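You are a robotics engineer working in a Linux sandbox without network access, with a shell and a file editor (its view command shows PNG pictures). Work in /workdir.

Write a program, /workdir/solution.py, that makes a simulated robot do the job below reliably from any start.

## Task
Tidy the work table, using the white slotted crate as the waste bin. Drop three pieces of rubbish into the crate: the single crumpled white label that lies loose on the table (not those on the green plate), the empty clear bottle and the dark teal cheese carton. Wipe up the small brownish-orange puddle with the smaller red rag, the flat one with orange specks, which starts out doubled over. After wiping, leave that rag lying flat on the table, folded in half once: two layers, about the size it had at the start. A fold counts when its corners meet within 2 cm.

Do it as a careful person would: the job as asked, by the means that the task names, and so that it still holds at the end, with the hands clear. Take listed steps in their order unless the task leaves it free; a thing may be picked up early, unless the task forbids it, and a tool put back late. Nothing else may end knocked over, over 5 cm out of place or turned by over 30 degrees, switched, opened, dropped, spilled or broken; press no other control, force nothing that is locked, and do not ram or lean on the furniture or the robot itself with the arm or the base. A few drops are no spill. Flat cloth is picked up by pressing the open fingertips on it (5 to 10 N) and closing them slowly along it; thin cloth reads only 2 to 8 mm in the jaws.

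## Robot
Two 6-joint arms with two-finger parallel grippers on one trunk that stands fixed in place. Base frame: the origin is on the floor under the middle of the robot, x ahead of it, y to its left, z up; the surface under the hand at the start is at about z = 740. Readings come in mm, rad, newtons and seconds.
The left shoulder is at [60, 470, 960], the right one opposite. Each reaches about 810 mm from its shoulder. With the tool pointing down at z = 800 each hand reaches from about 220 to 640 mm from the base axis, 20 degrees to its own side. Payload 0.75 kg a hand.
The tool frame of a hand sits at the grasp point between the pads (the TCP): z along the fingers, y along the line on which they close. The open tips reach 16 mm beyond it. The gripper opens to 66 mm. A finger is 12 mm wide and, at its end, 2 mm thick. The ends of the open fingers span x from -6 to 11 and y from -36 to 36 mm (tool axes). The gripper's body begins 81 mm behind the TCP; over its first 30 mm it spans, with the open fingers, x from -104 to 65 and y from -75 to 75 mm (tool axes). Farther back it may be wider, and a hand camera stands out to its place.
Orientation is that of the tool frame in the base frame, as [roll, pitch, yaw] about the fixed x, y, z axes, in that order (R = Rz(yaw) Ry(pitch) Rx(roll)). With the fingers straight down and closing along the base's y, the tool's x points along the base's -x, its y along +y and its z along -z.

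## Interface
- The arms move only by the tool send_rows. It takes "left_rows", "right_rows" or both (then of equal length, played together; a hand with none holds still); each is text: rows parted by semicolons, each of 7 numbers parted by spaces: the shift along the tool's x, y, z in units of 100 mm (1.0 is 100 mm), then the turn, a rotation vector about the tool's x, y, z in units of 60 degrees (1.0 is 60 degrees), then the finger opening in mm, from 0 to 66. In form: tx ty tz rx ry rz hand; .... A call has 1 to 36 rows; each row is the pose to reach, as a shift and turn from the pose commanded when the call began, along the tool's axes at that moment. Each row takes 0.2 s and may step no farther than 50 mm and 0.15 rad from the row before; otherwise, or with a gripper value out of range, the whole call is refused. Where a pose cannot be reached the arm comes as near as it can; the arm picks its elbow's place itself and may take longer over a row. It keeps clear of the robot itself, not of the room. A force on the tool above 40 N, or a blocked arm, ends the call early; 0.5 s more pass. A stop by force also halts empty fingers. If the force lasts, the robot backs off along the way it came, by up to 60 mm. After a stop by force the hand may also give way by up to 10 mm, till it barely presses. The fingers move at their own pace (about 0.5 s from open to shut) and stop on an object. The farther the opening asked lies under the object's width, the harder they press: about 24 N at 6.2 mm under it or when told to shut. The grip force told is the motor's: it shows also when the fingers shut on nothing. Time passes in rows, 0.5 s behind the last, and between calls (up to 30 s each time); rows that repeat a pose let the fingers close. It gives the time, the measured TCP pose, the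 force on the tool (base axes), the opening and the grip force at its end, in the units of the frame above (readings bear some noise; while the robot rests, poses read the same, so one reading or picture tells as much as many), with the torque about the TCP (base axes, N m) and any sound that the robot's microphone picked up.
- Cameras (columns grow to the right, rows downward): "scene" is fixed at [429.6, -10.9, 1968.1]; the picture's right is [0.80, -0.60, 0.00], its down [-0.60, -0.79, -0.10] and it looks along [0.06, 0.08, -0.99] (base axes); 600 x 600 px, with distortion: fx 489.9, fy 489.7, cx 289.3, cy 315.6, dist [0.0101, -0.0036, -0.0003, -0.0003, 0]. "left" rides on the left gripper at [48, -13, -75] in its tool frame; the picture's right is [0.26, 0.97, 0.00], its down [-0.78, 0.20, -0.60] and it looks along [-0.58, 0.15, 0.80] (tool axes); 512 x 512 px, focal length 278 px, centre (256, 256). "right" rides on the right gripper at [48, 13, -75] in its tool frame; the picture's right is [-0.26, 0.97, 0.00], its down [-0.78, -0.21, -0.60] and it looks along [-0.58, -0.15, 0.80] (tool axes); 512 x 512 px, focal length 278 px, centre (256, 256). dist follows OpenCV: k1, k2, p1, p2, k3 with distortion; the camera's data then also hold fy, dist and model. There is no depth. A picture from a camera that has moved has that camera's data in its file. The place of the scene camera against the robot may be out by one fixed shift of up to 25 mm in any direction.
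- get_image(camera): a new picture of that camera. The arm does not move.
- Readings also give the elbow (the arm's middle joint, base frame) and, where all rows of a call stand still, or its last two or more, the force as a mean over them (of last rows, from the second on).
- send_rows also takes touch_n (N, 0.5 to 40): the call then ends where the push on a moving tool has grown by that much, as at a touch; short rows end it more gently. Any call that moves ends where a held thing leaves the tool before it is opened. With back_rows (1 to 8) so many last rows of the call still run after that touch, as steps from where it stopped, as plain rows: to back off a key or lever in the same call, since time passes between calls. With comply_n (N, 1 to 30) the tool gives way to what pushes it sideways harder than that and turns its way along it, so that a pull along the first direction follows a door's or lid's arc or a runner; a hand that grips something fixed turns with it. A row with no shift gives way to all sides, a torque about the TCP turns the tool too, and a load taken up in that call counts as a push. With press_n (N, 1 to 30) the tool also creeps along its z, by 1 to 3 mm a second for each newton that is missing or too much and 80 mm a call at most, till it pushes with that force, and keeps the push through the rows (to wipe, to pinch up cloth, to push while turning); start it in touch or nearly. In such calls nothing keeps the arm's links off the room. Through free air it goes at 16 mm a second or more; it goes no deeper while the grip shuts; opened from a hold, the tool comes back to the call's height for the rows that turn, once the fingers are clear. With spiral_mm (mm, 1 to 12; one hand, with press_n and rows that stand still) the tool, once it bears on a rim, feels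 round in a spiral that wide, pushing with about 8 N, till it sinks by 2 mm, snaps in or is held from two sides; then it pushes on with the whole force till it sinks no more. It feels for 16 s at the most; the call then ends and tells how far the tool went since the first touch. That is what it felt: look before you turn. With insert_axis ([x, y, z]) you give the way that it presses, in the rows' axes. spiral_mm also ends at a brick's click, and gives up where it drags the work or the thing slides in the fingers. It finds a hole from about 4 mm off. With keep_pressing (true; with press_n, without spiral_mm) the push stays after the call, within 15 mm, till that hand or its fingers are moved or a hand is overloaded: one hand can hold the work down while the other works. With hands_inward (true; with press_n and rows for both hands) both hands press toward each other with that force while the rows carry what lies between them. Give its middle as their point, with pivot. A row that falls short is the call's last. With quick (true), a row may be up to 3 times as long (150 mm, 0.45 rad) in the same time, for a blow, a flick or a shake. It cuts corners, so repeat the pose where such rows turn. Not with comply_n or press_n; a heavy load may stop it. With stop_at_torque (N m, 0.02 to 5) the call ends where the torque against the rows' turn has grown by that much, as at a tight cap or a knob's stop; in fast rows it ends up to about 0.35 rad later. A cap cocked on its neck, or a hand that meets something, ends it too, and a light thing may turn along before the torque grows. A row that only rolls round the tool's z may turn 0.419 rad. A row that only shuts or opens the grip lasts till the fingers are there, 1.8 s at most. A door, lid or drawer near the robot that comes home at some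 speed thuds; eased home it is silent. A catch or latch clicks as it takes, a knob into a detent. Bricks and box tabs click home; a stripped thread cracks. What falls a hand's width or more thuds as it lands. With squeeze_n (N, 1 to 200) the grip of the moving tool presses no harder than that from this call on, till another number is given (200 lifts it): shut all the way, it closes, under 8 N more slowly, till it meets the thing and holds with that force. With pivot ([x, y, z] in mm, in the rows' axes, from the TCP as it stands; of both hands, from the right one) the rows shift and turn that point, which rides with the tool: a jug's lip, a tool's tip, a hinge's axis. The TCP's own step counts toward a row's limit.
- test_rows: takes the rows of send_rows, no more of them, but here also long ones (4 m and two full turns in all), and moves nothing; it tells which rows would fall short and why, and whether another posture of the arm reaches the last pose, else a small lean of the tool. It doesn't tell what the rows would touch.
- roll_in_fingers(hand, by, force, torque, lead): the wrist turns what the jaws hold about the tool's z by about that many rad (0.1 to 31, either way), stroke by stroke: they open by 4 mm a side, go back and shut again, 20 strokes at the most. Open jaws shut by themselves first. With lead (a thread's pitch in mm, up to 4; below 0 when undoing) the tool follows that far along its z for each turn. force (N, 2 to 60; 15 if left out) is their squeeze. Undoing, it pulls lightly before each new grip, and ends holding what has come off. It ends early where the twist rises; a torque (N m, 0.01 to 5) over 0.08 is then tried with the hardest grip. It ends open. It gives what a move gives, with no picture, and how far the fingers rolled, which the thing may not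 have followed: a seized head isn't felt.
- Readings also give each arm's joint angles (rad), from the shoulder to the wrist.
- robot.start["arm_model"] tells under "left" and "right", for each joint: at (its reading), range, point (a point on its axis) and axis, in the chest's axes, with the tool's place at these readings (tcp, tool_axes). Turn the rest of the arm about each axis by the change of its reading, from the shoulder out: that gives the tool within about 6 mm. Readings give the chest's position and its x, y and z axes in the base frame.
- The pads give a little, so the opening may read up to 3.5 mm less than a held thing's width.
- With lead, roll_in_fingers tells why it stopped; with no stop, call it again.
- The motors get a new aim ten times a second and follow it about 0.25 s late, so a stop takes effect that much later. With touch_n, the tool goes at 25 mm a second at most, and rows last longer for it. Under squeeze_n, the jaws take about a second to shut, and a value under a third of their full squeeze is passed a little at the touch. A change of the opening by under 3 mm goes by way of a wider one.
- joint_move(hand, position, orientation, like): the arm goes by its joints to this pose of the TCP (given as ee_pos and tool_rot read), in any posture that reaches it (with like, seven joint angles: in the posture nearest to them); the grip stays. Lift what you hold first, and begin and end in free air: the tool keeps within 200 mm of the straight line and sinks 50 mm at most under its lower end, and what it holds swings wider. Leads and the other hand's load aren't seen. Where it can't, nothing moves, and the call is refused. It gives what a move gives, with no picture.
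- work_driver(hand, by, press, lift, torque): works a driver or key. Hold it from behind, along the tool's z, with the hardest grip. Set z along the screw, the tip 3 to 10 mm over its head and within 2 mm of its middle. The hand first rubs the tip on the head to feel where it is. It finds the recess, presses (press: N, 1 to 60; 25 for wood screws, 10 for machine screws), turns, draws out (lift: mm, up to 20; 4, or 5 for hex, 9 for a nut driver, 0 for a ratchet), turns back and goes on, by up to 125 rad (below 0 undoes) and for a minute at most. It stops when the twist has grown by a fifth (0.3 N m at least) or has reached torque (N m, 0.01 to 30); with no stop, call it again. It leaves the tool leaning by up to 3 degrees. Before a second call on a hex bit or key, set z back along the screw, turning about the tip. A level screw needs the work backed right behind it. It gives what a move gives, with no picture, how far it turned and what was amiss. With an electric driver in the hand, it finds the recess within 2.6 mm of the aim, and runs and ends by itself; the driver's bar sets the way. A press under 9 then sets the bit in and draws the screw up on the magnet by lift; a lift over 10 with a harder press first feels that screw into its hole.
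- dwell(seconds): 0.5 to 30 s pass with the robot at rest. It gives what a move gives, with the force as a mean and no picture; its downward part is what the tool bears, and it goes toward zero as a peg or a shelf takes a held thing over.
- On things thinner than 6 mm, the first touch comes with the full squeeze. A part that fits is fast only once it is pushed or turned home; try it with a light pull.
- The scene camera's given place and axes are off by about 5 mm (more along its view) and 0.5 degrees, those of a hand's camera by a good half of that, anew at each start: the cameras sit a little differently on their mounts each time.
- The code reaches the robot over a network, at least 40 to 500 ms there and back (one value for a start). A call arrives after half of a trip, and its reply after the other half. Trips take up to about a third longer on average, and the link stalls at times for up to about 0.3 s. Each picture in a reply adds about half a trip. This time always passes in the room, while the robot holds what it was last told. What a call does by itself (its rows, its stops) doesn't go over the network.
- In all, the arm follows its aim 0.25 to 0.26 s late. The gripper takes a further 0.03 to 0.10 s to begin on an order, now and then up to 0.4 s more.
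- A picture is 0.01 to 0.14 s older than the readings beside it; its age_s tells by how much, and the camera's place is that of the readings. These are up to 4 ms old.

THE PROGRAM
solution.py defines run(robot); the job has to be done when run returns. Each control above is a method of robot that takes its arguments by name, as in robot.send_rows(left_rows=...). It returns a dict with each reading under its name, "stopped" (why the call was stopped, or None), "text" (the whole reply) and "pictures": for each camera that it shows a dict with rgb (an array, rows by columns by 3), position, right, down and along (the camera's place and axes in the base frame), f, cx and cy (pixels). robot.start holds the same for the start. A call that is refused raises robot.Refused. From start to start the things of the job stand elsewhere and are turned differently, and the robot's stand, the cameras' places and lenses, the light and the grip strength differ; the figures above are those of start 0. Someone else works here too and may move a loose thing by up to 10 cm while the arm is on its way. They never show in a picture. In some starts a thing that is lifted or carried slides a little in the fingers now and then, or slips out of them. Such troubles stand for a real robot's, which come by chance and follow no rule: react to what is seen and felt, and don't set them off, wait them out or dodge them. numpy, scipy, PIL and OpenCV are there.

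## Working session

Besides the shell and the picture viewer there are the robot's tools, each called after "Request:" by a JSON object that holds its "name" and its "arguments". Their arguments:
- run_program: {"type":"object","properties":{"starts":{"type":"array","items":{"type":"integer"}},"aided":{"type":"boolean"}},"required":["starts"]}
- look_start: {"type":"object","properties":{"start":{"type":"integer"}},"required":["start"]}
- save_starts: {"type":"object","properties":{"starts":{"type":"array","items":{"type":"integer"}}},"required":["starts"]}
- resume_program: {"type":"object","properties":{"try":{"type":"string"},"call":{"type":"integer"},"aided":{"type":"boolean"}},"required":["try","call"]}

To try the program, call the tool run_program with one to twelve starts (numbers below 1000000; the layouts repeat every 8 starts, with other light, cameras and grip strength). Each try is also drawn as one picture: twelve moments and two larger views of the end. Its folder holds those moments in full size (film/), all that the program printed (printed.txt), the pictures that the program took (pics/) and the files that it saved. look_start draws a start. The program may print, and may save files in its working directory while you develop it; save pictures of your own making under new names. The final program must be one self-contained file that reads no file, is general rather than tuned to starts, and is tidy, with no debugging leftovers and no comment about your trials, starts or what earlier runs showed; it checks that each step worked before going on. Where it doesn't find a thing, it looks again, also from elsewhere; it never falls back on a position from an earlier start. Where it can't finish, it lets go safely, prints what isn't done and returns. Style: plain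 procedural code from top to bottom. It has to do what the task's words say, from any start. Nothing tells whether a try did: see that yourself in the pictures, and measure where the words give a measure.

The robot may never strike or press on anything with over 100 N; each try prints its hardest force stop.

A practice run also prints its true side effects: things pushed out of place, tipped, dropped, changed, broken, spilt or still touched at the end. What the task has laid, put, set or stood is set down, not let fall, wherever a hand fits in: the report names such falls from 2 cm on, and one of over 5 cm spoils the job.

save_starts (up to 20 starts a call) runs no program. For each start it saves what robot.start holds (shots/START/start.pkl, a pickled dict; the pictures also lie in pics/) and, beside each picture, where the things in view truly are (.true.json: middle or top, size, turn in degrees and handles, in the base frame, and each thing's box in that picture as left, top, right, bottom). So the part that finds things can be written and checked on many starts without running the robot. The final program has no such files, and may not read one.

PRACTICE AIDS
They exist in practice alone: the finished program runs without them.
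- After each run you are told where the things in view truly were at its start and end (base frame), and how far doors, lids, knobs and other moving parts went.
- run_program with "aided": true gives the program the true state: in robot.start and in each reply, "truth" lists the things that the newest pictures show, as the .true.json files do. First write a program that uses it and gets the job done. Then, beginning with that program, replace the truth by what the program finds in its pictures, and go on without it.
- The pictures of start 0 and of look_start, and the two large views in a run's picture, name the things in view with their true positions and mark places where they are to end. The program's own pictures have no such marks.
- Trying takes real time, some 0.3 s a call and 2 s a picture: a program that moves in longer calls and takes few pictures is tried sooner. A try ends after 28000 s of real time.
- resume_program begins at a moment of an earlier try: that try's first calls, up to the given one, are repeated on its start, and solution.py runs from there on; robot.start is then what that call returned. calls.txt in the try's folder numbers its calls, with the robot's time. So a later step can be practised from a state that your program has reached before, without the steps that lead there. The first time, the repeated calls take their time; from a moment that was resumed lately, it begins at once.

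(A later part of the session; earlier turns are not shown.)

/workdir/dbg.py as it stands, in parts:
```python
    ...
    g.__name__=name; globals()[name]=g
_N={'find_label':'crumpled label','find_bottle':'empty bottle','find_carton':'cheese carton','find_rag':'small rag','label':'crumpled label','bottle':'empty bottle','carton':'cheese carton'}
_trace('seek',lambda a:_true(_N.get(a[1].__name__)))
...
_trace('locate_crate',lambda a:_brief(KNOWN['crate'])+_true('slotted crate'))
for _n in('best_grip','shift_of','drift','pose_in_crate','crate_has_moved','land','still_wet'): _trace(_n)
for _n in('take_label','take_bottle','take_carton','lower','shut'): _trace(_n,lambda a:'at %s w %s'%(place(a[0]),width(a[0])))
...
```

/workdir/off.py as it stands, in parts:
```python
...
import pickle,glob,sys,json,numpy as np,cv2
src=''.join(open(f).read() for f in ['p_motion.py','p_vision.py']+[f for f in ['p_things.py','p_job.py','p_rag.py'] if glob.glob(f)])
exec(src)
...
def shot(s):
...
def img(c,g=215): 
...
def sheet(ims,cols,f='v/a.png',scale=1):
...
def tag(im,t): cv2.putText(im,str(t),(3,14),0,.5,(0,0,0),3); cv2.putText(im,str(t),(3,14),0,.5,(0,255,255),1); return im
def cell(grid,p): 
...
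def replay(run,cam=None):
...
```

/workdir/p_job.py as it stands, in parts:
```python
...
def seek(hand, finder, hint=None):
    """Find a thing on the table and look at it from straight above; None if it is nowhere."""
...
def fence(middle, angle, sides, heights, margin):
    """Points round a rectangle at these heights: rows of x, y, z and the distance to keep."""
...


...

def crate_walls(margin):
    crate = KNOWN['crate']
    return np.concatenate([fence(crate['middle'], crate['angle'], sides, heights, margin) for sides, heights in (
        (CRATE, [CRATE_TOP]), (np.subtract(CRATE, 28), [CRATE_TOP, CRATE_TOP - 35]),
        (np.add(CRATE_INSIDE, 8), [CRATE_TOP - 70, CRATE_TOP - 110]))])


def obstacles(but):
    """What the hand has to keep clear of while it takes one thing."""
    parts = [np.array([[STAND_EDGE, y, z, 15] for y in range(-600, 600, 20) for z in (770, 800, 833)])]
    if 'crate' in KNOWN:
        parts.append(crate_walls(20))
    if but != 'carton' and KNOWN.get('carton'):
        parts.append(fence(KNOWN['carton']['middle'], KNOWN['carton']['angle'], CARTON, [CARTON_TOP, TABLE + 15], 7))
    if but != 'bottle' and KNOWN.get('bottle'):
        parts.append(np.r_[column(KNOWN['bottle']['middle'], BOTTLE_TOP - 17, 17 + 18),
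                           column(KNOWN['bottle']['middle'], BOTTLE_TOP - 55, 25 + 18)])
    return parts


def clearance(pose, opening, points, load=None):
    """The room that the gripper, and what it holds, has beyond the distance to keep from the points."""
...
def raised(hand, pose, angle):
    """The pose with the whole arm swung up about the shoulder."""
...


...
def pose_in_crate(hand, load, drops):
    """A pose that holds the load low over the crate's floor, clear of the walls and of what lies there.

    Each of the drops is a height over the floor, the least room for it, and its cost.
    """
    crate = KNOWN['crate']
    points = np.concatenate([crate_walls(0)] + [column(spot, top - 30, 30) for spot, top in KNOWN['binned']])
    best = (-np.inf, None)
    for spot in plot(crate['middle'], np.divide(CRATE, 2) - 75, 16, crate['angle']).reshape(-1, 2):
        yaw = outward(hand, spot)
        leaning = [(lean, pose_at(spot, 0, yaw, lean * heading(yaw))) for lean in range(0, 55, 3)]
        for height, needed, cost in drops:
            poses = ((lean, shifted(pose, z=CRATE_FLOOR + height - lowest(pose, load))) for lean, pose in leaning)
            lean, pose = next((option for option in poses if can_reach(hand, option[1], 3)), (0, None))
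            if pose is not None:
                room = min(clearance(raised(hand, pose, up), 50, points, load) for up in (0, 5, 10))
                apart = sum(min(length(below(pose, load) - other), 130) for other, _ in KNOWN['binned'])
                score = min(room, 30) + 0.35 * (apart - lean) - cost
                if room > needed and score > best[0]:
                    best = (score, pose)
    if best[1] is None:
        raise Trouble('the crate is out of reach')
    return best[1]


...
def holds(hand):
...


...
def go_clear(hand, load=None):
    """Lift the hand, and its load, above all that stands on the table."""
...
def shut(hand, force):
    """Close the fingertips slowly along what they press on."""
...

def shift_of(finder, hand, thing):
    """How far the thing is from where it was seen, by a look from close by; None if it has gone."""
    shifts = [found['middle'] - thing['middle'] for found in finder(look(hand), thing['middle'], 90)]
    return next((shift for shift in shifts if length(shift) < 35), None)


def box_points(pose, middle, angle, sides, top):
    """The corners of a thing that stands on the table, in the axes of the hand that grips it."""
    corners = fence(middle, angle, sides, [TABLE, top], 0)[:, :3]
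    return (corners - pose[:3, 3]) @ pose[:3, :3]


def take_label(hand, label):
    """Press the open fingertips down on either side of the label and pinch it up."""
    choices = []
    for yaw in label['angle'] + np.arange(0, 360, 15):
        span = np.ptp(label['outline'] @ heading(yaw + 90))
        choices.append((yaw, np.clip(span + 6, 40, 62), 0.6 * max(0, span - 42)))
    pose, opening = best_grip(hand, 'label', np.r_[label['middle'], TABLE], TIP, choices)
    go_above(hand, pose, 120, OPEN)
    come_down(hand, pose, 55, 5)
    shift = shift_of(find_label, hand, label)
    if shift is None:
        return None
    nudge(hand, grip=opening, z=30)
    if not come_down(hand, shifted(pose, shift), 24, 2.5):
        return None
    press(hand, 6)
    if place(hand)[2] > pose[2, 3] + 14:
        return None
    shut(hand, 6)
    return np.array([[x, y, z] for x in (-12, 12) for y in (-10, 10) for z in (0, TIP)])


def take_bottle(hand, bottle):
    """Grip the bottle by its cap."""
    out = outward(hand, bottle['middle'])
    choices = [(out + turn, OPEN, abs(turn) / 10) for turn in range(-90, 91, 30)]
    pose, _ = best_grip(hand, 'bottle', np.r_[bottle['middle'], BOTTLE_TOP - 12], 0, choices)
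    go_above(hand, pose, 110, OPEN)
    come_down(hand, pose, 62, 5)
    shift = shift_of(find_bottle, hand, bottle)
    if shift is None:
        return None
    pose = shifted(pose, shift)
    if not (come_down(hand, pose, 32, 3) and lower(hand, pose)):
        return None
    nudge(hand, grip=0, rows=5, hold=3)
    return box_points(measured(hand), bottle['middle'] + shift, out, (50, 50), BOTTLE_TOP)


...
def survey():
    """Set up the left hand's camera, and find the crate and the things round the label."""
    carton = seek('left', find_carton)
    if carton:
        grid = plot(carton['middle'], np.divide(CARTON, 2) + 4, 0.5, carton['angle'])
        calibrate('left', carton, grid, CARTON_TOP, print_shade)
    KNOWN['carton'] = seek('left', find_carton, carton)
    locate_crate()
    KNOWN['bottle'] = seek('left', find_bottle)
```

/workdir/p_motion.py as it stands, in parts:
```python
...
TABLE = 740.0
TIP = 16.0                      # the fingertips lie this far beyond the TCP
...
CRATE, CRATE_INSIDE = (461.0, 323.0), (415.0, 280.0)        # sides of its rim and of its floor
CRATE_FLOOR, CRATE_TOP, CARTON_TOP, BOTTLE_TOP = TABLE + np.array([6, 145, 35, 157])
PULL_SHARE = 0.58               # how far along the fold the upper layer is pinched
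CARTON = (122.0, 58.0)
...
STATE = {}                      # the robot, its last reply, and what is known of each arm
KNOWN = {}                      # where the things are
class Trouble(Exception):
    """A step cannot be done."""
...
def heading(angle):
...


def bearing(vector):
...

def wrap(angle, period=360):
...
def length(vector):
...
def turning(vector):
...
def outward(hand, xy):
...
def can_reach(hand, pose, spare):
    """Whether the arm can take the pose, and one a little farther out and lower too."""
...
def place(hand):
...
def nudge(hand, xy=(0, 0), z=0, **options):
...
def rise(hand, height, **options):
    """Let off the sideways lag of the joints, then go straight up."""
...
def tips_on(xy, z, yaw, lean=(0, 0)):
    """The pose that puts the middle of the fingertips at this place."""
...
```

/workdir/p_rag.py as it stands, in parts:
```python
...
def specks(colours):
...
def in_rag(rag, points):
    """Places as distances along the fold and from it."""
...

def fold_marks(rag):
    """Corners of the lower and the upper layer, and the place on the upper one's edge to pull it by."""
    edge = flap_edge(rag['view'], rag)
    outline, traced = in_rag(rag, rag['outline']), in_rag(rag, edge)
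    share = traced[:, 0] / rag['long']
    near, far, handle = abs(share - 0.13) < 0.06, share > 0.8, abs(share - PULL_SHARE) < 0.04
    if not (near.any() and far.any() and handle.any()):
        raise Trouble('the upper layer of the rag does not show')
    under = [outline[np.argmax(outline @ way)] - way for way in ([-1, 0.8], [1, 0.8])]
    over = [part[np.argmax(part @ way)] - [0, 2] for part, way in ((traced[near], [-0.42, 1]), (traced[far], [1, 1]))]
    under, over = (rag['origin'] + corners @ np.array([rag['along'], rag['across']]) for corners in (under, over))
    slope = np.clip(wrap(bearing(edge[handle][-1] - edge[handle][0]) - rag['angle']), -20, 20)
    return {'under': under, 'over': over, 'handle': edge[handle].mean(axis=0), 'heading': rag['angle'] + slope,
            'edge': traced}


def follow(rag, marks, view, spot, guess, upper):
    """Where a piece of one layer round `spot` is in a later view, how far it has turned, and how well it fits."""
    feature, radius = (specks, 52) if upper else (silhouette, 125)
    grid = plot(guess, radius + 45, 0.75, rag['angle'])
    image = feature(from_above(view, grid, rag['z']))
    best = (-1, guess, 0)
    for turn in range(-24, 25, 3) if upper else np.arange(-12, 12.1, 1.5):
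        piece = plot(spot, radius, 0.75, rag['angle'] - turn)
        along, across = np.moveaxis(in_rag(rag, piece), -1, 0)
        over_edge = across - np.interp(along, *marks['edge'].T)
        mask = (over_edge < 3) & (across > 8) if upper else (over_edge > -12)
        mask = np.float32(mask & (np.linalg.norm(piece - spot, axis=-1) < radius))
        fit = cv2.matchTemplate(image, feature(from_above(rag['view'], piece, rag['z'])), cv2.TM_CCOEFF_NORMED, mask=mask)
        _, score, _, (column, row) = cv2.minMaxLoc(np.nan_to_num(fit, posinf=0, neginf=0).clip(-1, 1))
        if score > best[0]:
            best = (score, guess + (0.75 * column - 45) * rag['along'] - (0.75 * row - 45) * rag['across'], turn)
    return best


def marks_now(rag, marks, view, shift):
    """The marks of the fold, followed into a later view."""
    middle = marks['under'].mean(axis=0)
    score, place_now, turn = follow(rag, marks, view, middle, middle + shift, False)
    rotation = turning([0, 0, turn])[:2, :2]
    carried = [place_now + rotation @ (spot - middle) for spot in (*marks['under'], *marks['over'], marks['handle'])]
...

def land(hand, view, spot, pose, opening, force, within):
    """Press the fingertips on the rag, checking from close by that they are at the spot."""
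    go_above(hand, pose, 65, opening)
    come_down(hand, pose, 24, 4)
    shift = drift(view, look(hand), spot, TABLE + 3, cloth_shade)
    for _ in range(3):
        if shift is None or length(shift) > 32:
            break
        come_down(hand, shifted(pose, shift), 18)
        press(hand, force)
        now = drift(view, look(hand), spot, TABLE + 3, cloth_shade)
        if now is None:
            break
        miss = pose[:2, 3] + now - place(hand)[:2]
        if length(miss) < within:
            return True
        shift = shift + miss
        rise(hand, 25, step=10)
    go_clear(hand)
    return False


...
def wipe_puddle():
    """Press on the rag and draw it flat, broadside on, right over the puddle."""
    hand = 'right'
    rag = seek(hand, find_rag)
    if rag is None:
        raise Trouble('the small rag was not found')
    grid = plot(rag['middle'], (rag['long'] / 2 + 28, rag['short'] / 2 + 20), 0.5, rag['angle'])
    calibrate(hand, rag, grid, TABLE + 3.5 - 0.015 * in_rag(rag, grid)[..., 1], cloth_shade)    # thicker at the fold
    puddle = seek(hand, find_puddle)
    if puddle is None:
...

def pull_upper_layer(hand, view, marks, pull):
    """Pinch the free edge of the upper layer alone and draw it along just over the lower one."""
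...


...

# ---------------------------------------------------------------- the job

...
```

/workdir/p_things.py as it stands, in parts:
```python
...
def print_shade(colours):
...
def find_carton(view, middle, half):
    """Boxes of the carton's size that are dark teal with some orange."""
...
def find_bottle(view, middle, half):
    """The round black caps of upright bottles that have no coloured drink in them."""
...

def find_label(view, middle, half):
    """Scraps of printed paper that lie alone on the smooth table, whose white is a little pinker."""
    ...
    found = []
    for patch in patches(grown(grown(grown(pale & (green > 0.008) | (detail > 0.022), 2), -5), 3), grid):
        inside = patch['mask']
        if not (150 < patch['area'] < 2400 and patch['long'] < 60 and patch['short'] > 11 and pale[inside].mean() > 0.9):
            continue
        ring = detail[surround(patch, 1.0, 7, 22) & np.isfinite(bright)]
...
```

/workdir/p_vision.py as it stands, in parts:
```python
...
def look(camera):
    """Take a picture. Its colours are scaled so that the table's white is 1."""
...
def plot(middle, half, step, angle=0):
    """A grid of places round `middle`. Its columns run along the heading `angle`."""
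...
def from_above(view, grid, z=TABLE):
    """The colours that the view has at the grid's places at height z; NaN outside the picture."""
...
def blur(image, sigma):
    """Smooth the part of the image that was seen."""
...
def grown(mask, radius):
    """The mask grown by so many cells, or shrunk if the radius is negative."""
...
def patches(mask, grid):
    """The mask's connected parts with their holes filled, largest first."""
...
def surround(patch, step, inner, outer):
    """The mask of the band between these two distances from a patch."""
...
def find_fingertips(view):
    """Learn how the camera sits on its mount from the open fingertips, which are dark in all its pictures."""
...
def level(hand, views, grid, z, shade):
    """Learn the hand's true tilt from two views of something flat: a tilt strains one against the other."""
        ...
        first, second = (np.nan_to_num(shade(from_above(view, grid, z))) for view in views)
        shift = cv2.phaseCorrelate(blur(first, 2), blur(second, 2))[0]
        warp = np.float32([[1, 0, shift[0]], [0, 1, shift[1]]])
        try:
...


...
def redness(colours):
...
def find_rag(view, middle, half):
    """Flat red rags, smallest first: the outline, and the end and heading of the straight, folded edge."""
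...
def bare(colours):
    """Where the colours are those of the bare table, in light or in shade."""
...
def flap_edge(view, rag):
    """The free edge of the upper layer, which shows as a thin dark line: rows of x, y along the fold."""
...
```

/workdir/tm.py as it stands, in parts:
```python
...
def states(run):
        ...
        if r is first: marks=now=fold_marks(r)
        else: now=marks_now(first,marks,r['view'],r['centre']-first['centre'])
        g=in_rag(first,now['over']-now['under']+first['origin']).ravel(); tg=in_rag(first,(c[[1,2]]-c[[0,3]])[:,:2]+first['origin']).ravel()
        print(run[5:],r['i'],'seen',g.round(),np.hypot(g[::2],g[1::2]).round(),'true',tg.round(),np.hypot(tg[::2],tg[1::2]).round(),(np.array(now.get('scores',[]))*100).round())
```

```bash
cd /workdir && cat > t1.py <<'E'
from tm import *
import off
ims=[]
for run in sys.argv[1:]:
    r=states(run)[0]; STATE['right']=r['arm']; m=fold_marks(r); c=r['true'][:,:2]
    S=np.array([m['under'][0],m['over'][0],m['over'][1],m['under'][1]]); e=in_rag(r,S)-in_rag(r,c)
    print(run[5:],in_rag(r,S).ravel().round(),'err',(e-e.mean(0)).ravel().round(1),e.mean(0))
    for s in (S[:2].mean(0),S[2:].mean(0)):
        g=plot(s,35,.25,r['angle']); C=from_above(r['view'],g,743); R=np.nan_to_num(C[...,0]); med=np.median(R[redness(C)>.5]); im=img(np.dstack([(R/med-.65)/.6]*3),255); im[~(redness(C)>.3)]=(120,60,0)
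        for p in cell(g,c+e.mean(0)@np.array([r['along'],r['across']])): cv2.circle(im,tuple(p),3,(0,0,255),-1)
        for p in cell(g,S): cv2.circle(im,tuple(p),3,(0,255,0),-1)
        ims.append(im)
sheet(ims[:4],4)
E
python t1.py runs/021_start? runs/020_start?
```

```text
021_start0 [  9.  56.  31.  49. 197.  61. 181.  91.] err [ 1.6 -6.8  3.9 -3.4 -0.2  5.8 -5.3  4.4] [-2.  -5.5]
021_start1 [  9.  55.  32.  49. 200.  58. 183.  88.] err [ 0.1 -0.5  2.6  2.2  0.4 -0.5 -3.1 -1.2] [ 1.9 -5.4]
021_start3 [  9.  55.  33.  50. 200.  62. 181.  91.] err [ 0.3 -4.   3.5 -0.4  0.9  2.7 -4.8  1.7] [ -0.5 -10.3]
021_start4 [  8.  55.  33.  50. 202.  58. 183.  90.] err [-0.8 -3.   2.8  1.   2.   0.3 -4.   1.7] [ -0.2 -10.2]
020_start1 [  9.  55.  32.  50. 199.  60. 181.  90.] err [-0.1 -1.2  2.9  2.2  0.6 -0.  -3.4 -1. ] [ 0.6 -6.4]
020_start8 [ 10.  56.  33.  50. 201.  59. 183.  89.] err [-0.  -5.8  3.  -2.1  1.3  4.7 -4.3  3.1] [-1.  -6.4]
```

View /workdir/v/a.png

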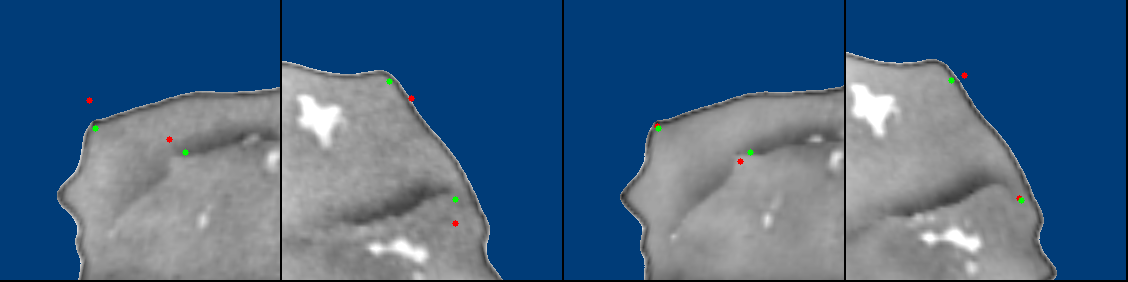

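```bash
cd /workdir && cp p_rag.py old_p_rag.py && python - <<'E'
s=open('p_rag.py').read()
a=s.index('def fold_marks'); b=s.index('def land(')
s=s[:a]+'''def fold_marks(rag):
    """The near and far corners of both layers, and a handle for each on the upper layer's edge."""
    edge = flap_edge(rag['view'], rag)
    outline, traced = in_rag(rag, rag['outline']), in_rag(rag, edge)
    share = traced[:, 0] / rag['long']
    near, far = traced[abs(share - 0.13) < 0.06], traced[share > 0.8]
    handles = [edge[abs(share - wanted) < 0.03] for wanted in HANDLES]
    if min(map(len, [near, far, *handles])) < 2:
        raise Trouble('the upper layer of the rag does not show')
    under = [outline[np.argmax(outline @ [-1, 0.8])] + [1, -1], outline[np.argmax(outline @ [1, 0.8])] + [2, 0]]
    over = [near[np.argmax(near @ [-0.42, 1])] - [2, 5], far[np.argmax(far @ [1, 1])] - [1, 2]]     # less the shadow
    under, over = (rag['origin'] + corners @ np.array([rag['along'], rag['across']]) for corners in (under, over))
    slopes = [np.clip(wrap(bearing(part[-1] - part[0]) - rag['angle']), -20, 20) for part in handles]
    return {'under': under, 'over': over, 'handles': [part.mean(axis=0) for part in handles],
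            'headings': rag['angle'] + np.array(slopes), 'edge': traced}


def follow(rag, marks, view, upper, spot, radius, guess, reach, turns):
    """Where a piece of one layer round `spot` is in a later view, and how far it has turned."""
    feature = specks if upper else silhouette
    image = feature(from_above(view, plot(guess, radius + reach, 1.0, rag['angle']), rag['z']))
    best = (-1, guess, 0)
    for turn in turns:
        piece = plot(spot, radius, 1.0, rag['angle'] - turn)
        along, across = np.moveaxis(in_rag(rag, piece), -1, 0)
        over_edge = across - np.interp(along, *marks['edge'].T)
        mask = (over_edge < 1) & (across > 8) if upper else (over_edge > -12)
        mask = np.float32(mask & (np.linalg.norm(piece - spot, axis=-1) < radius))
        template = feature(from_above(rag['view'], piece, rag['z']))
        fit = cv2.matchTemplate(image, template, cv2.TM_CCOEFF_NORMED, mask=mask)
        _, score, _, (column, row) = cv2.minMaxLoc(np.nan_to_num(fit, posinf=0, neginf=0).clip(-1, 1))
        if score > best[0]:
            best = (score, guess + (column - reach) * rag['along'] - (row - reach) * rag['across'], turn)
    return best[1:]


def carried(points, old, new, turn):
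    return new + (np.array(points) - old) @ turning([0, 0, turn])[:2, :2].T


def marks_now(rag, marks, latest):
    """The marks, followed into a later view: the lower layer by its outline, the upper one by its specks."""
    view, middle, flap = latest['view'], marks['under'].mean(axis=0), marks['over'].mean(axis=0)
    guess = middle + latest['centre'] - rag['centre']
    lower_at, lower_turn = follow(rag, marks, view, False, middle, 125, guess, 35, np.arange(-30, 30.1, 1.5))
    guess = carried(flap, middle, lower_at, lower_turn) + 8 * rag['across']
    upper_at, upper_turn = follow(rag, marks, view, True, flap, 110, guess, 30, lower_turn + np.arange(-20, 11, 2))
    spots = [*marks['over'], *marks['handles']]
    found = [follow(rag, marks, view, True, spot, 52, guess, 11, upper_turn + np.arange(-12, 13, 3))
             for spot, guess in zip(spots, carried(spots, flap, upper_at, upper_turn))]
    places, turns = zip(*found)
    return {'under': carried(marks['under'], middle, lower_at, lower_turn), 'over': np.array(places[:2]),
            'handles': places[2:], 'headings': marks['headings'] + turns[2:]}


'''+s[b:]
a=s.index('def pull_upper_layer'); b=s.index('# ---------------------------------------------------------------- the job')
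s=s[:a]+'''def pull_upper_layer(hand, view, handle, angle, pull, roll):
    """Pinch the free edge of the upper layer alone and draw it along just over the lower one.

    One finger presses on the layer and pushes its edge against the other, which `roll` lifts a little.
    Returns whether the pinch held.
    """
    outwards = heading(angle - 90)
    yaw = outward(hand, handle) + wrap(angle - outward(hand, handle), 180)
    poses = (tips_on(handle - 0.5 * outwards, TABLE, yaw, roll * outwards + lean * heading(yaw))
             for lean in range(0, 40, 4))
    pose = next((pose for pose in poses if can_reach(hand, pose, 10)), None)
    if pose is None:
        raise Trouble('the rag is out of reach')
    if not land(hand, view, handle, pose, 21, 4, 3.5):
        return None
    shut(hand, 4)
    held = holds(hand) and STATE['reply'][hand + '_grip_force'] > 4
    if held:
        goal = place(hand) + np.r_[pull, 6]
        rise(hand, 2, step=5)
        for _ in range(9):
            miss = goal - place(hand)
            if length(miss[:2]) < 2 or not holds(hand):
                break
            nudge(hand, 0.6 * miss[:2], 0.5 * miss[2], step=4)
        held = holds(hand)
    nudge(hand, grip=21 if held else 8, rows=5)
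    go_clear(hand)
    return held


def fold_rag():
    """Bring the corners of the upper layer onto those of the lower one."""
    hand, roll = 'right', 1.0
    rag = latest = seek(hand, find_rag, KNOWN.get('rag'))
    if rag is None:
        raise Trouble('the small rag was not found')
    marks = now = fold_marks(rag)
    for attempt in range(8):
        near, far = now['under'] - now['over']
        if max(length(near), length(far)) < 17.5:
            return
        if attempt == 7:
            break
        if length(near) > 16:           # drawn from the near half, the whole layer swings about the fold's end
            which, pull = 0, 0.5 * near + 0.2 * far
        else:
            which, pull = 1, 0.9 * far - 0.5 * rag['along'] * (far @ rag['along'])
        held = pull_upper_layer(hand, latest['view'], now['handles'][which], now['headings'][which], pull, roll)
        latest = seek(hand, find_rag, latest)
        if latest is None:
            raise Trouble('the small rag was not found again')
        now = marks_now(rag, marks, latest)
        gained = (np.array([near, far]) - (now['under'] - now['over']))[which] @ pull / (pull @ pull)
        if held is False:
            roll -= 2.5                 # the edge went under the outer finger
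        elif held and gained < 0.25:
            roll += 2.5                 # the lower layer came along
    raise Trouble(f'the corners of the rag are {length(near):.0f} and {length(far):.0f} mm apart')


'''+s[b:]
open('p_rag.py','w').write(s)
s=open('p_motion.py').read()
s=s.replace("PULL_SHARE = 0.58               # how far along the fold the upper layer is pinched","HANDLES = (0.35, 0.84)          # how far along the fold the upper layer is pinched")
open('p_motion.py','w').write(s)
s=open('tm.py').read()
s=s.replace("marks_now(first,marks,r['view'],r['centre']-first['centre'])","marks_now(first,marks,r)").replace(",(np.array(now.get('scores',[]))*100).round()","")
open('tm.py','w').write(s)
E
time python tm.py runs/021_start? runs/020_start?
```

```text
021_start0 34 seen [ 20.  -9.  12. -30.] [22. 33.] true [ 20. -10.  11. -31.] [22. 33.]
021_start0 57 seen [ 9. -9. -8.  3.] [13.  8.] true [  6. -13.   0.   0.] [14.  0.]
021_start1 35 seen [ 21.  -9.  13. -31.] [23. 33.] true [ 21.  -9.  14. -31.] [22. 34.]
021_start1 75 seen [ 11. -12.   5. -18.] [17. 19.] true [ 12. -16.   4. -17.] [20. 18.]
021_start1 98 seen [ 16. -10.   4. -11.] [19. 12.] true [ 15. -14.   2. -11.] [21. 11.]
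021_start3 34 seen [ 22.  -8.  15. -30.] [23. 34.] true [ 21.  -9.  13. -30.] [22. 33.]
021_start3 70 seen [12. -2. -1.  4.] [12.  4.] true [11. -2.  4. -1.] [11.  4.]
021_start4 38 seen [ 22.  -8.  15. -33.] [23. 36.] true [ 20.  -9.  13. -31.] [22. 34.]
021_start4 68 seen [ 22.  -0.  13. -20.] [22. 24.] true [ 19.  -4.  12. -21.] [19. 24.]
021_start4 99 seen [ 21.   0.  17. -18.] [21. 25.] true [ 19.  -1.  16. -17.] [19. 23.]
020_start1 156 seen [ 22.  -8.  14. -31.] [23. 33.] true [ 21.  -9.  14. -31.] [22. 34.]
020_start1 182 seen [ 19. -17.  -9.   4.] [25.  9.] true [22. -5. -3. -9.] [23.  9.]
020_start1 236 seen [ 24.  -0.  29. -28.] [24. 40.] true [23. -1. -6.  0.] [23.  6.]
020_start1 260 seen [ 25.  -0.  25. -23.] [25. 34.] true [ 23.  -1. -24.   3.] [23. 24.]
020_start8 152 seen [ 21.  -9.  14. -31.] [23. 34.] true [ 20. -10.  12. -31.] [22. 34.]
020_start8 185 seen [13. -1. -8. -8.] [13. 11.] true [ 24.  -8. -10.  -5.] [25. 11.]
020_start8 214 seen [13.  1. -7. -7.] [13. 10.] true [ 24.  -3. -10.  -5.] [24. 11.]
020_start8 240 seen [ 21.  -6. -10.   3.] [22. 10.] true [ 24.  -2.   2. -18.] [25. 18.]
020_start8 270 seen [ 27.   0.  20. -17.] [27. 26.] true [ 25.  -1.  -5. -18.] [25. 19.]
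real	0m30.782s
user	0m30.713s
sys	0m0.356s
```

```bash
cd /workdir && python - <<'E'
s=open('p_rag.py').read()
s=s.replace("def follow(rag, marks, view, upper, spot, radius, guess, reach, turns):","def follow(rag, marks, view, upper, spot, radius, guess, turns, reach=36):")
s=s.replace("""    best = (-1, guess, 0)
    for turn in turns:""","""    unlikely = 0.15 / radius * np.linalg.norm(plot(np.zeros(2), reach + 0.5, 1.0) + 0.5, axis=-1)
    best = (-1, guess, 0)
    for turn in turns:""")
s=s.replace("neginf=0).clip(-1, 1))","neginf=0).clip(-1, 1) - unlikely)")
s=s.replace("guess, 35, np.arange(-30, 30.1, 1.5))","guess, np.arange(-30, 30.1, 1.5))").replace("guess, 30, lower_turn","guess, lower_turn").replace("guess, 11, upper_turn + np.arange(-12, 13, 3))","guess, upper_turn + np.arange(-15, 16, 3))")
open('p_rag.py','w').write(s)
E
for k in 0.15 0.3; do sed -i -E "s|unlikely = [0-9.]+ /|unlikely = $k /|" p_rag.py; python tm.py runs/021_start[013] runs/020_start? | awk 'p==$1{print} {p=$1}'; echo; done
```

```text
021_start0 57 seen [ 10. -10.  -7.   2.] [15.  7.] true [  6. -13.   0.   0.] [14.  0.]
021_start1 75 seen [ 13. -10.   6. -18.] [17. 19.] true [ 12. -16.   4. -17.] [20. 18.]
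021_start1 98 seen [ 16. -10.   4. -11.] [19. 12.] true [ 15. -14.   2. -11.] [21. 11.]
021_start3 70 seen [12. -3. -2.  4.] [12.  4.] true [11. -2.  4. -1.] [11.  4.]
020_start1 182 seen [ 22.  -8.   0. -11.] [23. 11.] true [22. -5. -3. -9.] [23.  9.]
020_start1 236 seen [24. -0. -4. -3.] [24.  5.] true [23. -1. -6.  0.] [23.  6.]
020_start1 260 seen [ 25.  -0. -19.   1.] [25. 19.] true [ 23.  -1. -24.   3.] [23. 24.]
020_start8 185 seen [25. -6. -8. -6.] [26. 10.] true [ 24.  -8. -10.  -5.] [25. 11.]
020_start8 214 seen [25. -3. -8. -5.] [26.  9.] true [ 24.  -3. -10.  -5.] [24. 11.]
020_start8 240 seen [ 25.  -4. -11.   4.] [25. 11.] true [ 24.  -2.   2. -18.] [25. 18.]
020_start8 270 seen [27. -1. 11. -6.] [27. 13.] true [ 25.  -1.  -5. -18.] [25. 19.]

021_start0 57 seen [ 10. -10.  -5.   1.] [15.  5.] true [  6. -13.   0.   0.] [14.  0.]
021_start1 75 seen [ 13. -10.   6. -18.] [17. 19.] true [ 12. -16.   4. -17.] [20. 18.]
021_start1 98 seen [ 17. -10.   6. -12.] [20. 13.] true [ 15. -14.   2. -11.] [21. 11.]
021_start3 70 seen [13. -0.  1.  1.] [13.  2.] true [11. -2.  4. -1.] [11.  4.]
020_start1 182 seen [22. -9. -7.  3.] [23.  7.] true [22. -5. -3. -9.] [23.  9.]
020_start1 236 seen [ 26.   2.  31. -29.] [26. 42.] true [23. -1. -6.  0.] [23.  6.]
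020_start1 260 seen [ 25.   0.  30. -26.] [26. 40.] true [ 23.  -1. -24.   3.] [23. 24.]
020_start8 185 seen [25. -6. -8. -6.] [26. 10.] true [ 24.  -8. -10.  -5.] [25. 11.]
020_start8 214 seen [25. -3. -8. -5.] [26.  9.] true [ 24.  -3. -10.  -5.] [24. 11.]
020_start8 240 seen [ 25.  -5. -11.   3.] [25. 11.] true [ 24.  -2.   2. -18.] [25. 18.]
020_start8 270 seen [27. -1. 11. -6.] [27. 13.] true [ 25.  -1.  -5. -18.] [25. 19.]
```

```bash
cd /workdir && sed -i -E "s|unlikely = [0-9.]+ /|unlikely = 0.15 /|" p_rag.py && head -12 runs/020_start1/note.txt | cut -c1-200 && cat > t2.py <<'E'
from off import *
ims=[]
for run in sys.argv[1:]:
    V=[(i,v,T) for i,v,T in itertools.islice(replay(run,'left'),3)]
    STATE['left'].update(twist=np.eye(3),mount=np.zeros(3))
    c=find_carton(V[0][1],np.array(V[0][2]['cheese carton']['centre'][:2]),190)[0]
    views=[V[1][1],V[2][1]]; print([i for i,_,_ in V],find_fingertips(views[-1]),STATE['left']['mount'],c['middle'],c['angle'])
    grid=plot(c['middle'],np.divide(CARTON,2)+4,.5,c['angle'])
    a,b=(np.nan_to_num(print_shade(from_above(v,grid,CARTON_TOP))) for v in views)
    sh=cv2.phaseCorrelate(blur(a,2),blur(b,2)); print(sh,a.dtype)
    warp=np.float32([[1,0,sh[0][0]],[0,1,sh[0][1]]])
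    try: print(cv2.findTransformECC(a,b,warp,cv2.MOTION_AFFINE,(3,80,1e-6),None,5))
    except cv2.error as e: print(e)
    ims+=[img(from_above(v,grid,CARTON_TOP)) for v in views]+[img(a+.2,300),img(b+.2,300)]
sheet(ims,4)
E
python t2.py runs/020_start1 runs/020_start8
```

```text
5 t11 seek(left find_carton) -> {middle=[315.5 147.9] long=124.5 short=58.6 angle=91.1} [320 150 757]
9 t14 calibrate(left) -> False [0. 0. 0.] [0. 0. 0.]
11 t16 seek(left find_carton) -> {middle=[315.7 149. ] long=124.3 short=58.1 angle=91.5} [320 150 757]
15 t24 locate_crate() -> None {middle=[781.5 290.5] angle=0.0}[785 295 812]
19 t31 seek(left find_bottle) -> {middle=[423.3 201.9] long=32.2 short=31.5 angle=90.0} [426 203 817]
25 t39 seek(left find_label) -> {middle=[355.5 245.8] long=49.4 short=41.9 angle=177.1} [360 250 742]
25 t39 best_grip(left label) -> P[353. 255. 753.] z[ 12. -57. -81.] 58.81426626266273 
29 t48 shift_of(find_label left) -> None 
29 t48 take_label(left) -> None at [351.9 254.3 811.6] w 65.9
34 t57 seek(left find_label) -> {middle=[354.5 245.6] long=50.1 short=41.6 angle=175.8} [360 250 742]
34 t57 best_grip(left label) -> P[351. 252. 754.] z[ 20. -42. -88.] 61.833670911900924 
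38 t66 shift_of(find_label left) -> None 
[5, 7, 9] True [-5.3 -1.   4.1] [315.4 148.4] 91.1934894323349
((9.590632372225087, -1.8508596579517729), -0.13347859637727463) float32
(0.969010842012187, array([[ 1. ,  0. ,  2.2],
       [ 0. ,  1. , -6. ]], dtype=float32))
[5, 7, 9] True [-0.3 -1.3 -0.9] [324.5  90. ] 90.0
((-0.9594387339467971, -7.906920338426389), 0.023495531330710414) float32
(0.9590270787413269, array([[ 1. ,  0.1,  7.2],
       [ 0. ,  1. , -4.6]], dtype=float32))
```

View /workdir/v/a.png

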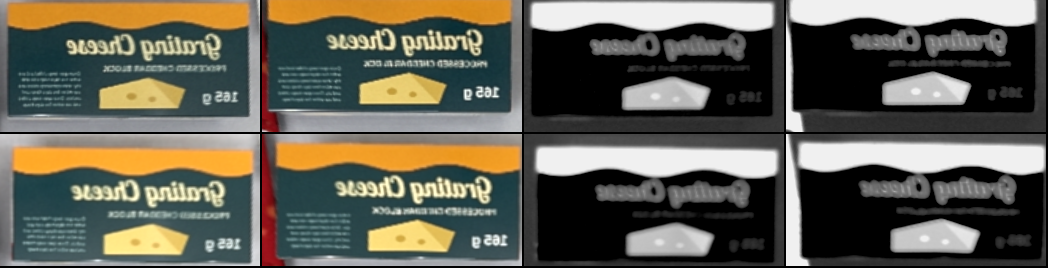

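```bash
cd /workdir && python - <<'E'
s=open('p_vision.py').read()
s=s.replace("""        shift = cv2.phaseCorrelate(blur(first, 2), blur(second, 2))[0]
""","""        first = first[32:-32, 32:-32]
        shift = cv2.minMaxLoc(cv2.matchTemplate(second, first, cv2.TM_CCOEFF_NORMED))[3]
""")
open('p_vision.py','w').write(s)
s=open('p_job.py').read()
s=s.replace("np.divide(CARTON, 2) + 4, 0.5","np.divide(CARTON, 2) + 12, 0.5")
open('p_job.py','w').write(s)
s=open('p_rag.py').read()
s=s.replace("(rag['long'] / 2 + 28, rag['short'] / 2 + 20)","(rag['long'] / 2 + 42, rag['short'] / 2 + 34)")
open('p_rag.py','w').write(s)
E
cat > t2.py <<'E'
from off import *
rv=lambda h:Rotation.from_matrix(STATE[h]['twist']).as_rotvec(degrees=True)
for run in ['runs/020_start1','runs/020_start8']:
    V=[(i,v,T) for i,v,T in itertools.islice(replay(run,'left'),3)]
    for sh in (print_shade,lambda c:c[...,0],lambda c:c[...,1]):
      for m in (8,12):
        STATE['left'].update(twist=np.eye(3),mount=np.zeros(3))
        c=find_carton(V[0][1],np.array(V[0][2]['cheese carton']['centre'][:2]),190)[0]
        views=[V[1][1],V[2][1]]; find_fingertips(views[-1])
        grid=plot(c['middle'],np.divide(CARTON,2)+m,.5,c['angle'])
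        print(run,m,level('left',views,grid,CARTON_TOP,sh),rv('left'),[find_carton(v,c['middle'],190)[0]['middle'] for _,v,_ in V],V[0][2]['cheese carton']['centre'])
for run in glob.glob('runs/021*'):
    V=[(i,v,T) for i,v,T in itertools.islice(replay(run,'right'),3)]
    STATE['right'].update(twist=np.eye(3),mount=np.zeros(3))
    rag=find_rag(V[0][1],np.array(V[0][2]['small rag']['centre'][:2]),230)[0]; views=[V[1][1],V[2][1]]; find_fingertips(views[-1])
    grid = plot(rag['middle'], (rag['long'] / 2 + 42, rag['short'] / 2 + 34), 0.5, rag['angle'])
    print(run,level('right',views,grid,TABLE + 3.5 - 0.015 * in_rag(rag, grid)[..., 1], cloth_shade),rv('right'))
E
python t2.py
```

```text
runs/020_start1 8 True [ 0.5 -0.8 -0. ] [array([322.7, 147.3]), array([321.8, 148.8]), array([324. , 148.2])] [320.0, 150.0, 757.0]
runs/020_start1 12 True [ 0.4 -1.   0. ] [array([323.3, 146.8]), array([322.4, 148.4]), array([324.6, 148.2])] [320.0, 150.0, 757.0]
runs/020_start1 8 True [ 0.7 -0.9 -0. ] [array([323. , 147.9]), array([322.1, 150.3]), array([324.2, 149.2])] [320.0, 150.0, 757.0]
runs/020_start1 12 True [ 0.5 -1.   0. ] [array([323.3, 147.7]), array([322.4, 149.3]), array([324.5, 148.3])] [320.0, 150.0, 757.0]
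runs/020_start1 8 True [ 0.6 -0.9  0. ] [array([323. , 147.2]), array([322.1, 149.3]), array([324.3, 148.6])] [320.0, 150.0, 757.0]
runs/020_start1 12 True [ 0.6 -0.8 -0. ] [array([322.8, 147.2]), array([321.9, 149.4]), array([324. , 148.7])] [320.0, 150.0, 757.0]
runs/020_start8 8 True [ 1.2 -0.5 -0. ] [array([326. ,  93.5]), array([324. ,  95.5]), array([326.,  96.])] [320.0, 100.0, 757.0]
runs/020_start8 12 True [ 1.7 -0.9 -0. ] [array([327.,  97.]), array([325.,  97.]), array([326.5,  98. ])] [320.0, 100.0, 757.0]
runs/020_start8 8 True [ 0.8 -0.5  0. ] [array([326. ,  93.5]), array([324.,  94.]), array([325.5,  95. ])] [320.0, 100.0, 757.0]
runs/020_start8 12 True [ 1.1 -0.3  0. ] [array([325.6,  94.4]), array([324.,  95.]), array([325.,  96.])] [320.0, 100.0, 757.0]
runs/020_start8 8 True [ 0.8 -0.5  0. ] [array([326. ,  93.5]), array([324.,  94.]), array([325.5,  95. ])] [320.0, 100.0, 757.0]
runs/020_start8 12 True [ 1.3 -0.1  0. ] [array([325. ,  93.5]), array([323. ,  95.5]), array([324.7,  95.9])] [320.0, 100.0, 757.0]
runs/021_start1 True [-0.1  2.   0. ]
runs/021_start3 True [-1.7 -2.3 -0. ]
runs/021_start0 True [-0.7 -0.6 -0. ]
runs/021_start4 True [-1.  -0.1 -0. ]
```

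```bash
cd /workdir && sed -i 's/np.divide(CARTON, 2) + 12, 0.5/np.divide(CARTON, 2) + 10, 0.5/' p_job.py && cat > t3.py <<'E'
from off import *
ims=[]
for run in ['runs/020_start1','runs/020_start8']:
    n=0; prev=None
    for i,v,T in replay(run,'left'):
        L=np.array(T['crumpled label']['centre'][:2])
        if v['tcp'][2]<830 and length(v['tcp'][:2]-L)<30 and n<2:
            for w in (prev,v):
                g=plot(L,70,.7); c=from_above(w,g,743); im=img(c,230)
                f=find_label(w,L,90)
                for p in f: cv2.polylines(im,[cell(g,p['outline'])],True,(0,255,0))
                ims.append(tag(im,'%s %d'%(run[-6:],i)))
            n+=1
        prev=v
sheet(ims,4)
E
python t3.py
```

```text
(no output)
```

View /workdir/v/a.png

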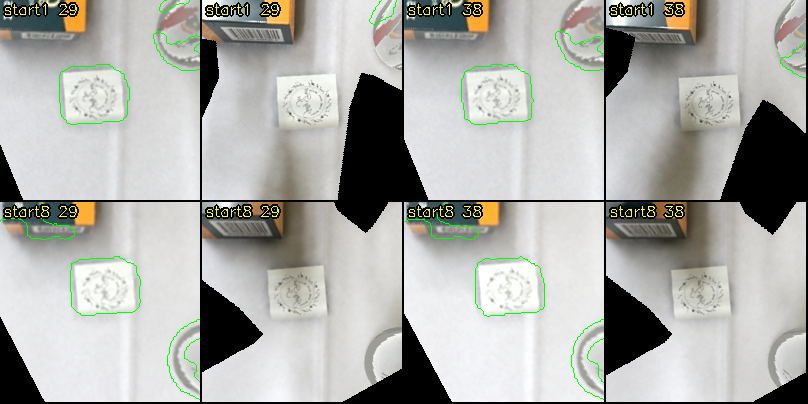

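```bash
cd /workdir && cat > t3.py <<'E'
from off import *
import off
s=open('p_things.py').read(); s=s[s.index('def find_label'):].replace("        inside = patch['mask']\n","        inside = patch['mask']\n        DBG.append((patch,pale,green,detail,bright))\n")
DBG=[]; exec(s)
ims=[]
for run in ['runs/020_start1','runs/020_start8']:
    n=0
    for i,v,T in replay(run,'left'):
        L=np.array(T['crumpled label']['centre'][:2])
        if v['tcp'][2]<830 and length(v['tcp'][:2]-L)<30 and n<2:
            DBG.clear(); find_label(v,L,90); n+=1
            for p,pale,green,detail,bright in DBG:
                if p['mask'][90,90]:
                    ring = detail[surround(p, 1.0, 7, 22) & np.isfinite(bright)]
                    print(i,'area',p['area'],'long %.0f'%p['long'],'pale %.2f green %.3f busy %.3f quiet %.2f'%(pale[p['mask']].mean(),green[p['mask']].mean(),np.nanmean(detail[p['mask']]),np.sum(ring < 0.009) / (len(ring) + 400)),np.isfinite(bright[surround(p, 1.0, 0, 4)]).all())
            ims+=[img(green*25+.3),img(detail*25)]
sheet(ims,8,scale=.8)
E
python t3.py
```

```text
29 area 2035.0 long 54 pale 1.00 green 0.012 busy 0.031 quiet 0.53 False
38 area 4024.0 long 119 pale 1.00 green 0.022 busy 0.022 quiet 0.65 False
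29 area 2549.0 long 71 pale 1.00 green 0.022 busy 0.031 quiet 0.57 True
38 area 2467.0 long 67 pale 1.00 green 0.020 busy 0.031 quiet 0.52 True
```

View /workdir/v/a.png

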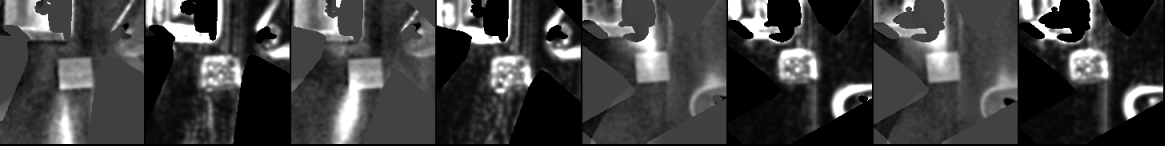

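```bash
cd /workdir && python - <<'E'
s=open('p_things.py').read()
s=s.replace("""    for patch in patches(grown(grown(grown(pale & (green > 0.008) | (detail > 0.022), 2), -5), 3), grid):
""","""    masks = pale & (green > 0.008) | (detail > 0.022), pale & (detail > 0.02)       # shadows are greenish too
    for patch in (patch for mask in masks for patch in patches(grown(grown(grown(mask, 2), -5), 3), grid)):
""")
s+='''

def label_shift(label, view):
    """How far the label's print is in a closer view from where it was seen; None if it does not show."""
    def marks(source, half):
        shade = np.log(from_above(source, plot(label['middle'], half, 0.5), label['z']).mean(axis=-1) + 0.05)
        return np.nan_to_num(blur(shade, 2.5) - blur(shade, 7)).clip(-0.06, 0.06)

    fit = cv2.matchTemplate(marks(view, 56), marks(label['view'], 24), cv2.TM_CCOEFF_NORMED)
    _, score, _, where = cv2.minMaxLoc(fit)
    print(round(score,2))
    return 0.5 * np.array(where) - 32 if score > 0.45 else None
'''
open('p_things.py','w').write(s)
E
cat > t3.py <<'E'
from off import *
for run in ['runs/020_start1','runs/020_start8']:
    for i,v,T in replay(run,'left'):
        L=np.array(T['crumpled label']['centre'][:2])
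        if L[0]>600 or i>100: break
        f=find_label(v,L,130)
        if v['tcp'][2]<830 and length(v['tcp'][:2]-L)<30:
            print(i,'hover',label_shift(lab,v),[(p['middle']-lab['middle']).round() for p in f],label_shift(dict(lab,view=v,middle=lab['middle']+[45,0]),lab['view']) )
        elif f: lab=dict(f[0],view=v); print(i,[((p['middle']-L).round(),round(p['long']),round(p['score'],2)) for p in f][:3]) if i<30 else 0
E
python t3.py | tr '\n' ' ' | sed 's/array//g; s/ \([0-9]* [\[h]\)/\n\1/g' | cut -c1-200
```

```text
5 [(([-8., -3.]), 49, np.float64(0.56)), (([-8., -4.]), 49, np.float64(0.55)), (([ 58., -29.]), 52, np.float64(0.36))]
7 [(([-9., -2.]), 49, np.float64(0.55)), (([-9., -3.]), 50, np.float64(0.54)), (([-68., -41.]), 49, np.float64(0.35))]
9 [(([-6., -2.]), 49, np.float64(0.6)), (([-7., -3.]), 50, np.float64(0.58)), (([ 66., -36.]), 51, np.float64(0.45))]
11 [(([-8., -3.]), 48, np.float64(0.56)), (([-8., -4.]), 49, np.float64(0.54)), (([ 60., -30.]), 51, np.float64(0.36))]
23 [(([-8., -4.]), 48, np.float64(0.61)), (([-8., -7.]), 50, np.float64(0.54)), (([ 67., -31.]), 47, np.float64(0.4))]
25 [(([-5., -4.]), 49, np.float64(0.64)), (([-5., -6.]), 50, np.float64(0.61)), (([ 107., -104.]), 51, np.float64(0.24))] 0.92 0.84
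29 hover [8.5 3.5] [([ 66., -65.]), ([ 67., -65.])] [-8.5 -4. ] 0.9 0.92
38 hover [7. 4.] [([ 85., -22.])] [-7.5 -4.5] 0.92 0.92
47 hover [7. 4.] [([ 86., -21.])] [-7.  -4.5] 0.91 0.87
56 hover [8.  3.5] [([ 90., -23.]), ([ 66., -64.]), ([ 66., -65.])] [-8.  -4.5] 0.91 0.85
65 hover [8.5 3.5] [([ 94., -23.]), ([ 67., -65.]), ([ 66., -64.])] [-8.5 -4. ] 0.92 0.84
74 hover [8.5 3.5] [([ 89., -29.]), ([ 93., -23.]), ([ 66., -65.]), ([ 66., -65.])] [-9. -4.]
5 [(([  2., -11.]), 49, np.float64(0.56)), (([  2., -12.]), 49, np.float64(0.51)), (([112., 118.]), 34, np.float64(0.3))]
7 [(([  0., -14.]), 48, np.float64(0.52)), (([ -1., -15.]), 50, np.float64(0.5)), (([-54., -52.]), 49, np.float64(0.36))]
9 [(([  2., -10.]), 48, np.float64(0.59)), (([  2., -11.]), 50, np.float64(0.56)), (([-62., -60.]), 44, np.float64(0.27))]
11 [(([  1., -13.]), 50, np.float64(0.56)), (([  1., -14.]), 50, np.float64(0.52)), (([-49., -58.]), 47, np.float64(0.38))]
19 [(([ 26., -10.]), 33, np.float64(0.2))]
23 [(([  4., -11.]), 48, np.float64(0.62)), (([ -0., -13.]), 40, np.float64(0.41)), (([73., 61.]), 32, np.float64(0.26))]
25 [(([  4., -12.]), 49, np.float64(0.62)), (([  3., -13.]), 50, np.float64(0.58)), (([68., 37.]), 58, np.float64(0.45))] 0.92 0.42
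29 hover [-7.   3.5] [([-7.,  1.])] None 0.9 0.58
38 hover [-7.   3.5] [([-7.,  0.])] [ 32. -11.] 0.89 0.56
47 hover [-6.  3.] [([-6.,  1.])] [ 8.5 -3.5] 0.91 0.51
56 hover [-6.5  2.5] [([-7., -5.]), ([-6.,  1.])] [ 9.  -3.5] 
```

```bash
cd /workdir && python - <<'E'
s=open('p_things.py').read()
a=s.index('def label_shift')
s=s[:a]+'''def label_shift(label, view):
    """How far the label's print is in a closer view from where it was seen; None if the place is bare."""
    old, new = (np.log(from_above(source, plot(label['middle'], 56, 0.5), label['z']).mean(axis=-1) + 0.05)
                for source in (label['view'], view))
    old, new = (np.nan_to_num(blur(shade, 2.5) - blur(shade, 7)).clip(-0.06, 0.06) for shade in (old, new))
    _, score, _, where = cv2.minMaxLoc(cv2.matchTemplate(new, old[64:-64, 64:-64], cv2.TM_CCOEFF_NORMED))
    if score > 0.6:
        return 0.5 * np.array(where) - 32
    return np.zeros(2) if new[90:-90, 90:-90].std() > 0.5 * old[90:-90, 90:-90].std() else None
'''
open('p_things.py','w').write(s)
s=open('p_job.py').read()
s=s.replace("shift = shift_of(find_label, hand, label)","shift = label_shift(label, look(hand))")
a=s.index('def shift_of'); b=s.index('def box_points')
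s=s[:a]+s[b:]
s=s.replace("""    shift = shift_of(find_bottle, hand, bottle)
    if shift is None:
""","""    shifts = [cap['middle'] - bottle['middle'] for cap in find_bottle(look(hand), bottle['middle'], 90)]
    shift = next((shift for shift in shifts if length(shift) < 25), None)
    if shift is None:
""")
a=s.index('def crate_walls'); b=s.index('def obstacles')
s=s[:a]+'''def crate_walls(margin):
    crate = KNOWN['crate']
    rings = [(CRATE, CRATE_TOP)] + [(np.add(CRATE_INSIDE, 16 - depth / 9), CRATE_TOP - depth) for depth in range(0, 130, 15)]
    return np.concatenate([fence(crate['middle'], crate['angle'], sides, [z], margin) for sides, z in rings])


'''+s[b:]
s=s.replace("""                room = min(clearance(raised(hand, pose, up), 50, points, load) for up in (0, 5, 10))
""","""                near = points[np.linalg.norm(points[:, :2] - (pose[:2, 3] - 90 * pose[:2, 2]), axis=1) < 230]
                room = min(clearance(raised(hand, pose, up), 50, near, load) for up in (0, 3, 6, 10)) if len(near) else 99
""")
s=s.replace("score = min(room, 30) + 0.35 * (apart - lean) - cost","score = min(room, 30) + 2 * min(room, 8) + 0.35 * (apart - lean) - cost")
open('p_job.py','w').write(s)
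s=open('dbg.py').read()
s=s.replace("'shift_of'","'label_shift'")
open('dbg.py','w').write(s)
E
cat > t4.py <<'E'
from off import *
import time
load=np.array([[x, y, z] for x in (-12, 12) for y in (-10, 10) for z in (0, TIP)])
for s in range(8):
    V,T=shot(s); c=T['slotted crate']; KNOWN['crate']={'middle':np.array(c['centre'][:2]),'angle':[v for k,v in c.items() if 'turn' in k or 'yaw' in k][0]+90}
    t=time.time(); p=pose_in_crate('left',load,((0, -14, 0), (20, -5, 30), (160, 5, 90))); W=crate_walls(0)
    print(s,KNOWN['crate']['middle'],KNOWN['crate']['angle'],p[:3,3].round(),'lean %.0f'%np.degrees(np.arccos(-p[2,2])),'room',np.array([clearance(raised('left',p,u),50,W,load) for u in (0,3,6,10)]),'%.1fs'%(time.time()-t))
E
python t4.py
```

```text
0 [785. 331.] 84.0 [767. 402. 766.] lean 39 room [-1.2  6.  11.8 35.2] 1.1s
1 [785. 295.] -1.0 [742. 305. 766.] lean 36 room [25.2 30.5 33.7 39.8] 1.3s
2 [751. 270.] 181.0 [698. 276. 765.] lean 24 room [27.3 30.4 33.6 41.6] 1.5s
3 [751. 328.] -9.0 [646. 354. 763.] lean 3 room [32.6 38.2 45.5 56.9] 1.4s
4 [716. 372.] 0.0 [624. 366. 762.] lean 0 room [36.9 38.7 40.3 55.5] 1.4s
5 [708. 359.] 29.0 [651. 338. 763.] lean 6 room [22.6 26.  29.2 35.9] 1.5s
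6 [762. 375.] 209.0 [742. 335. 766.] lean 33 room [25.3 29.5 31.2 46.4] 1.4s
7 [760. 337.] -60.0 [752. 401. 766.] lean 33 room [18.7 20.5 24.8 36.8] 1.4s
```

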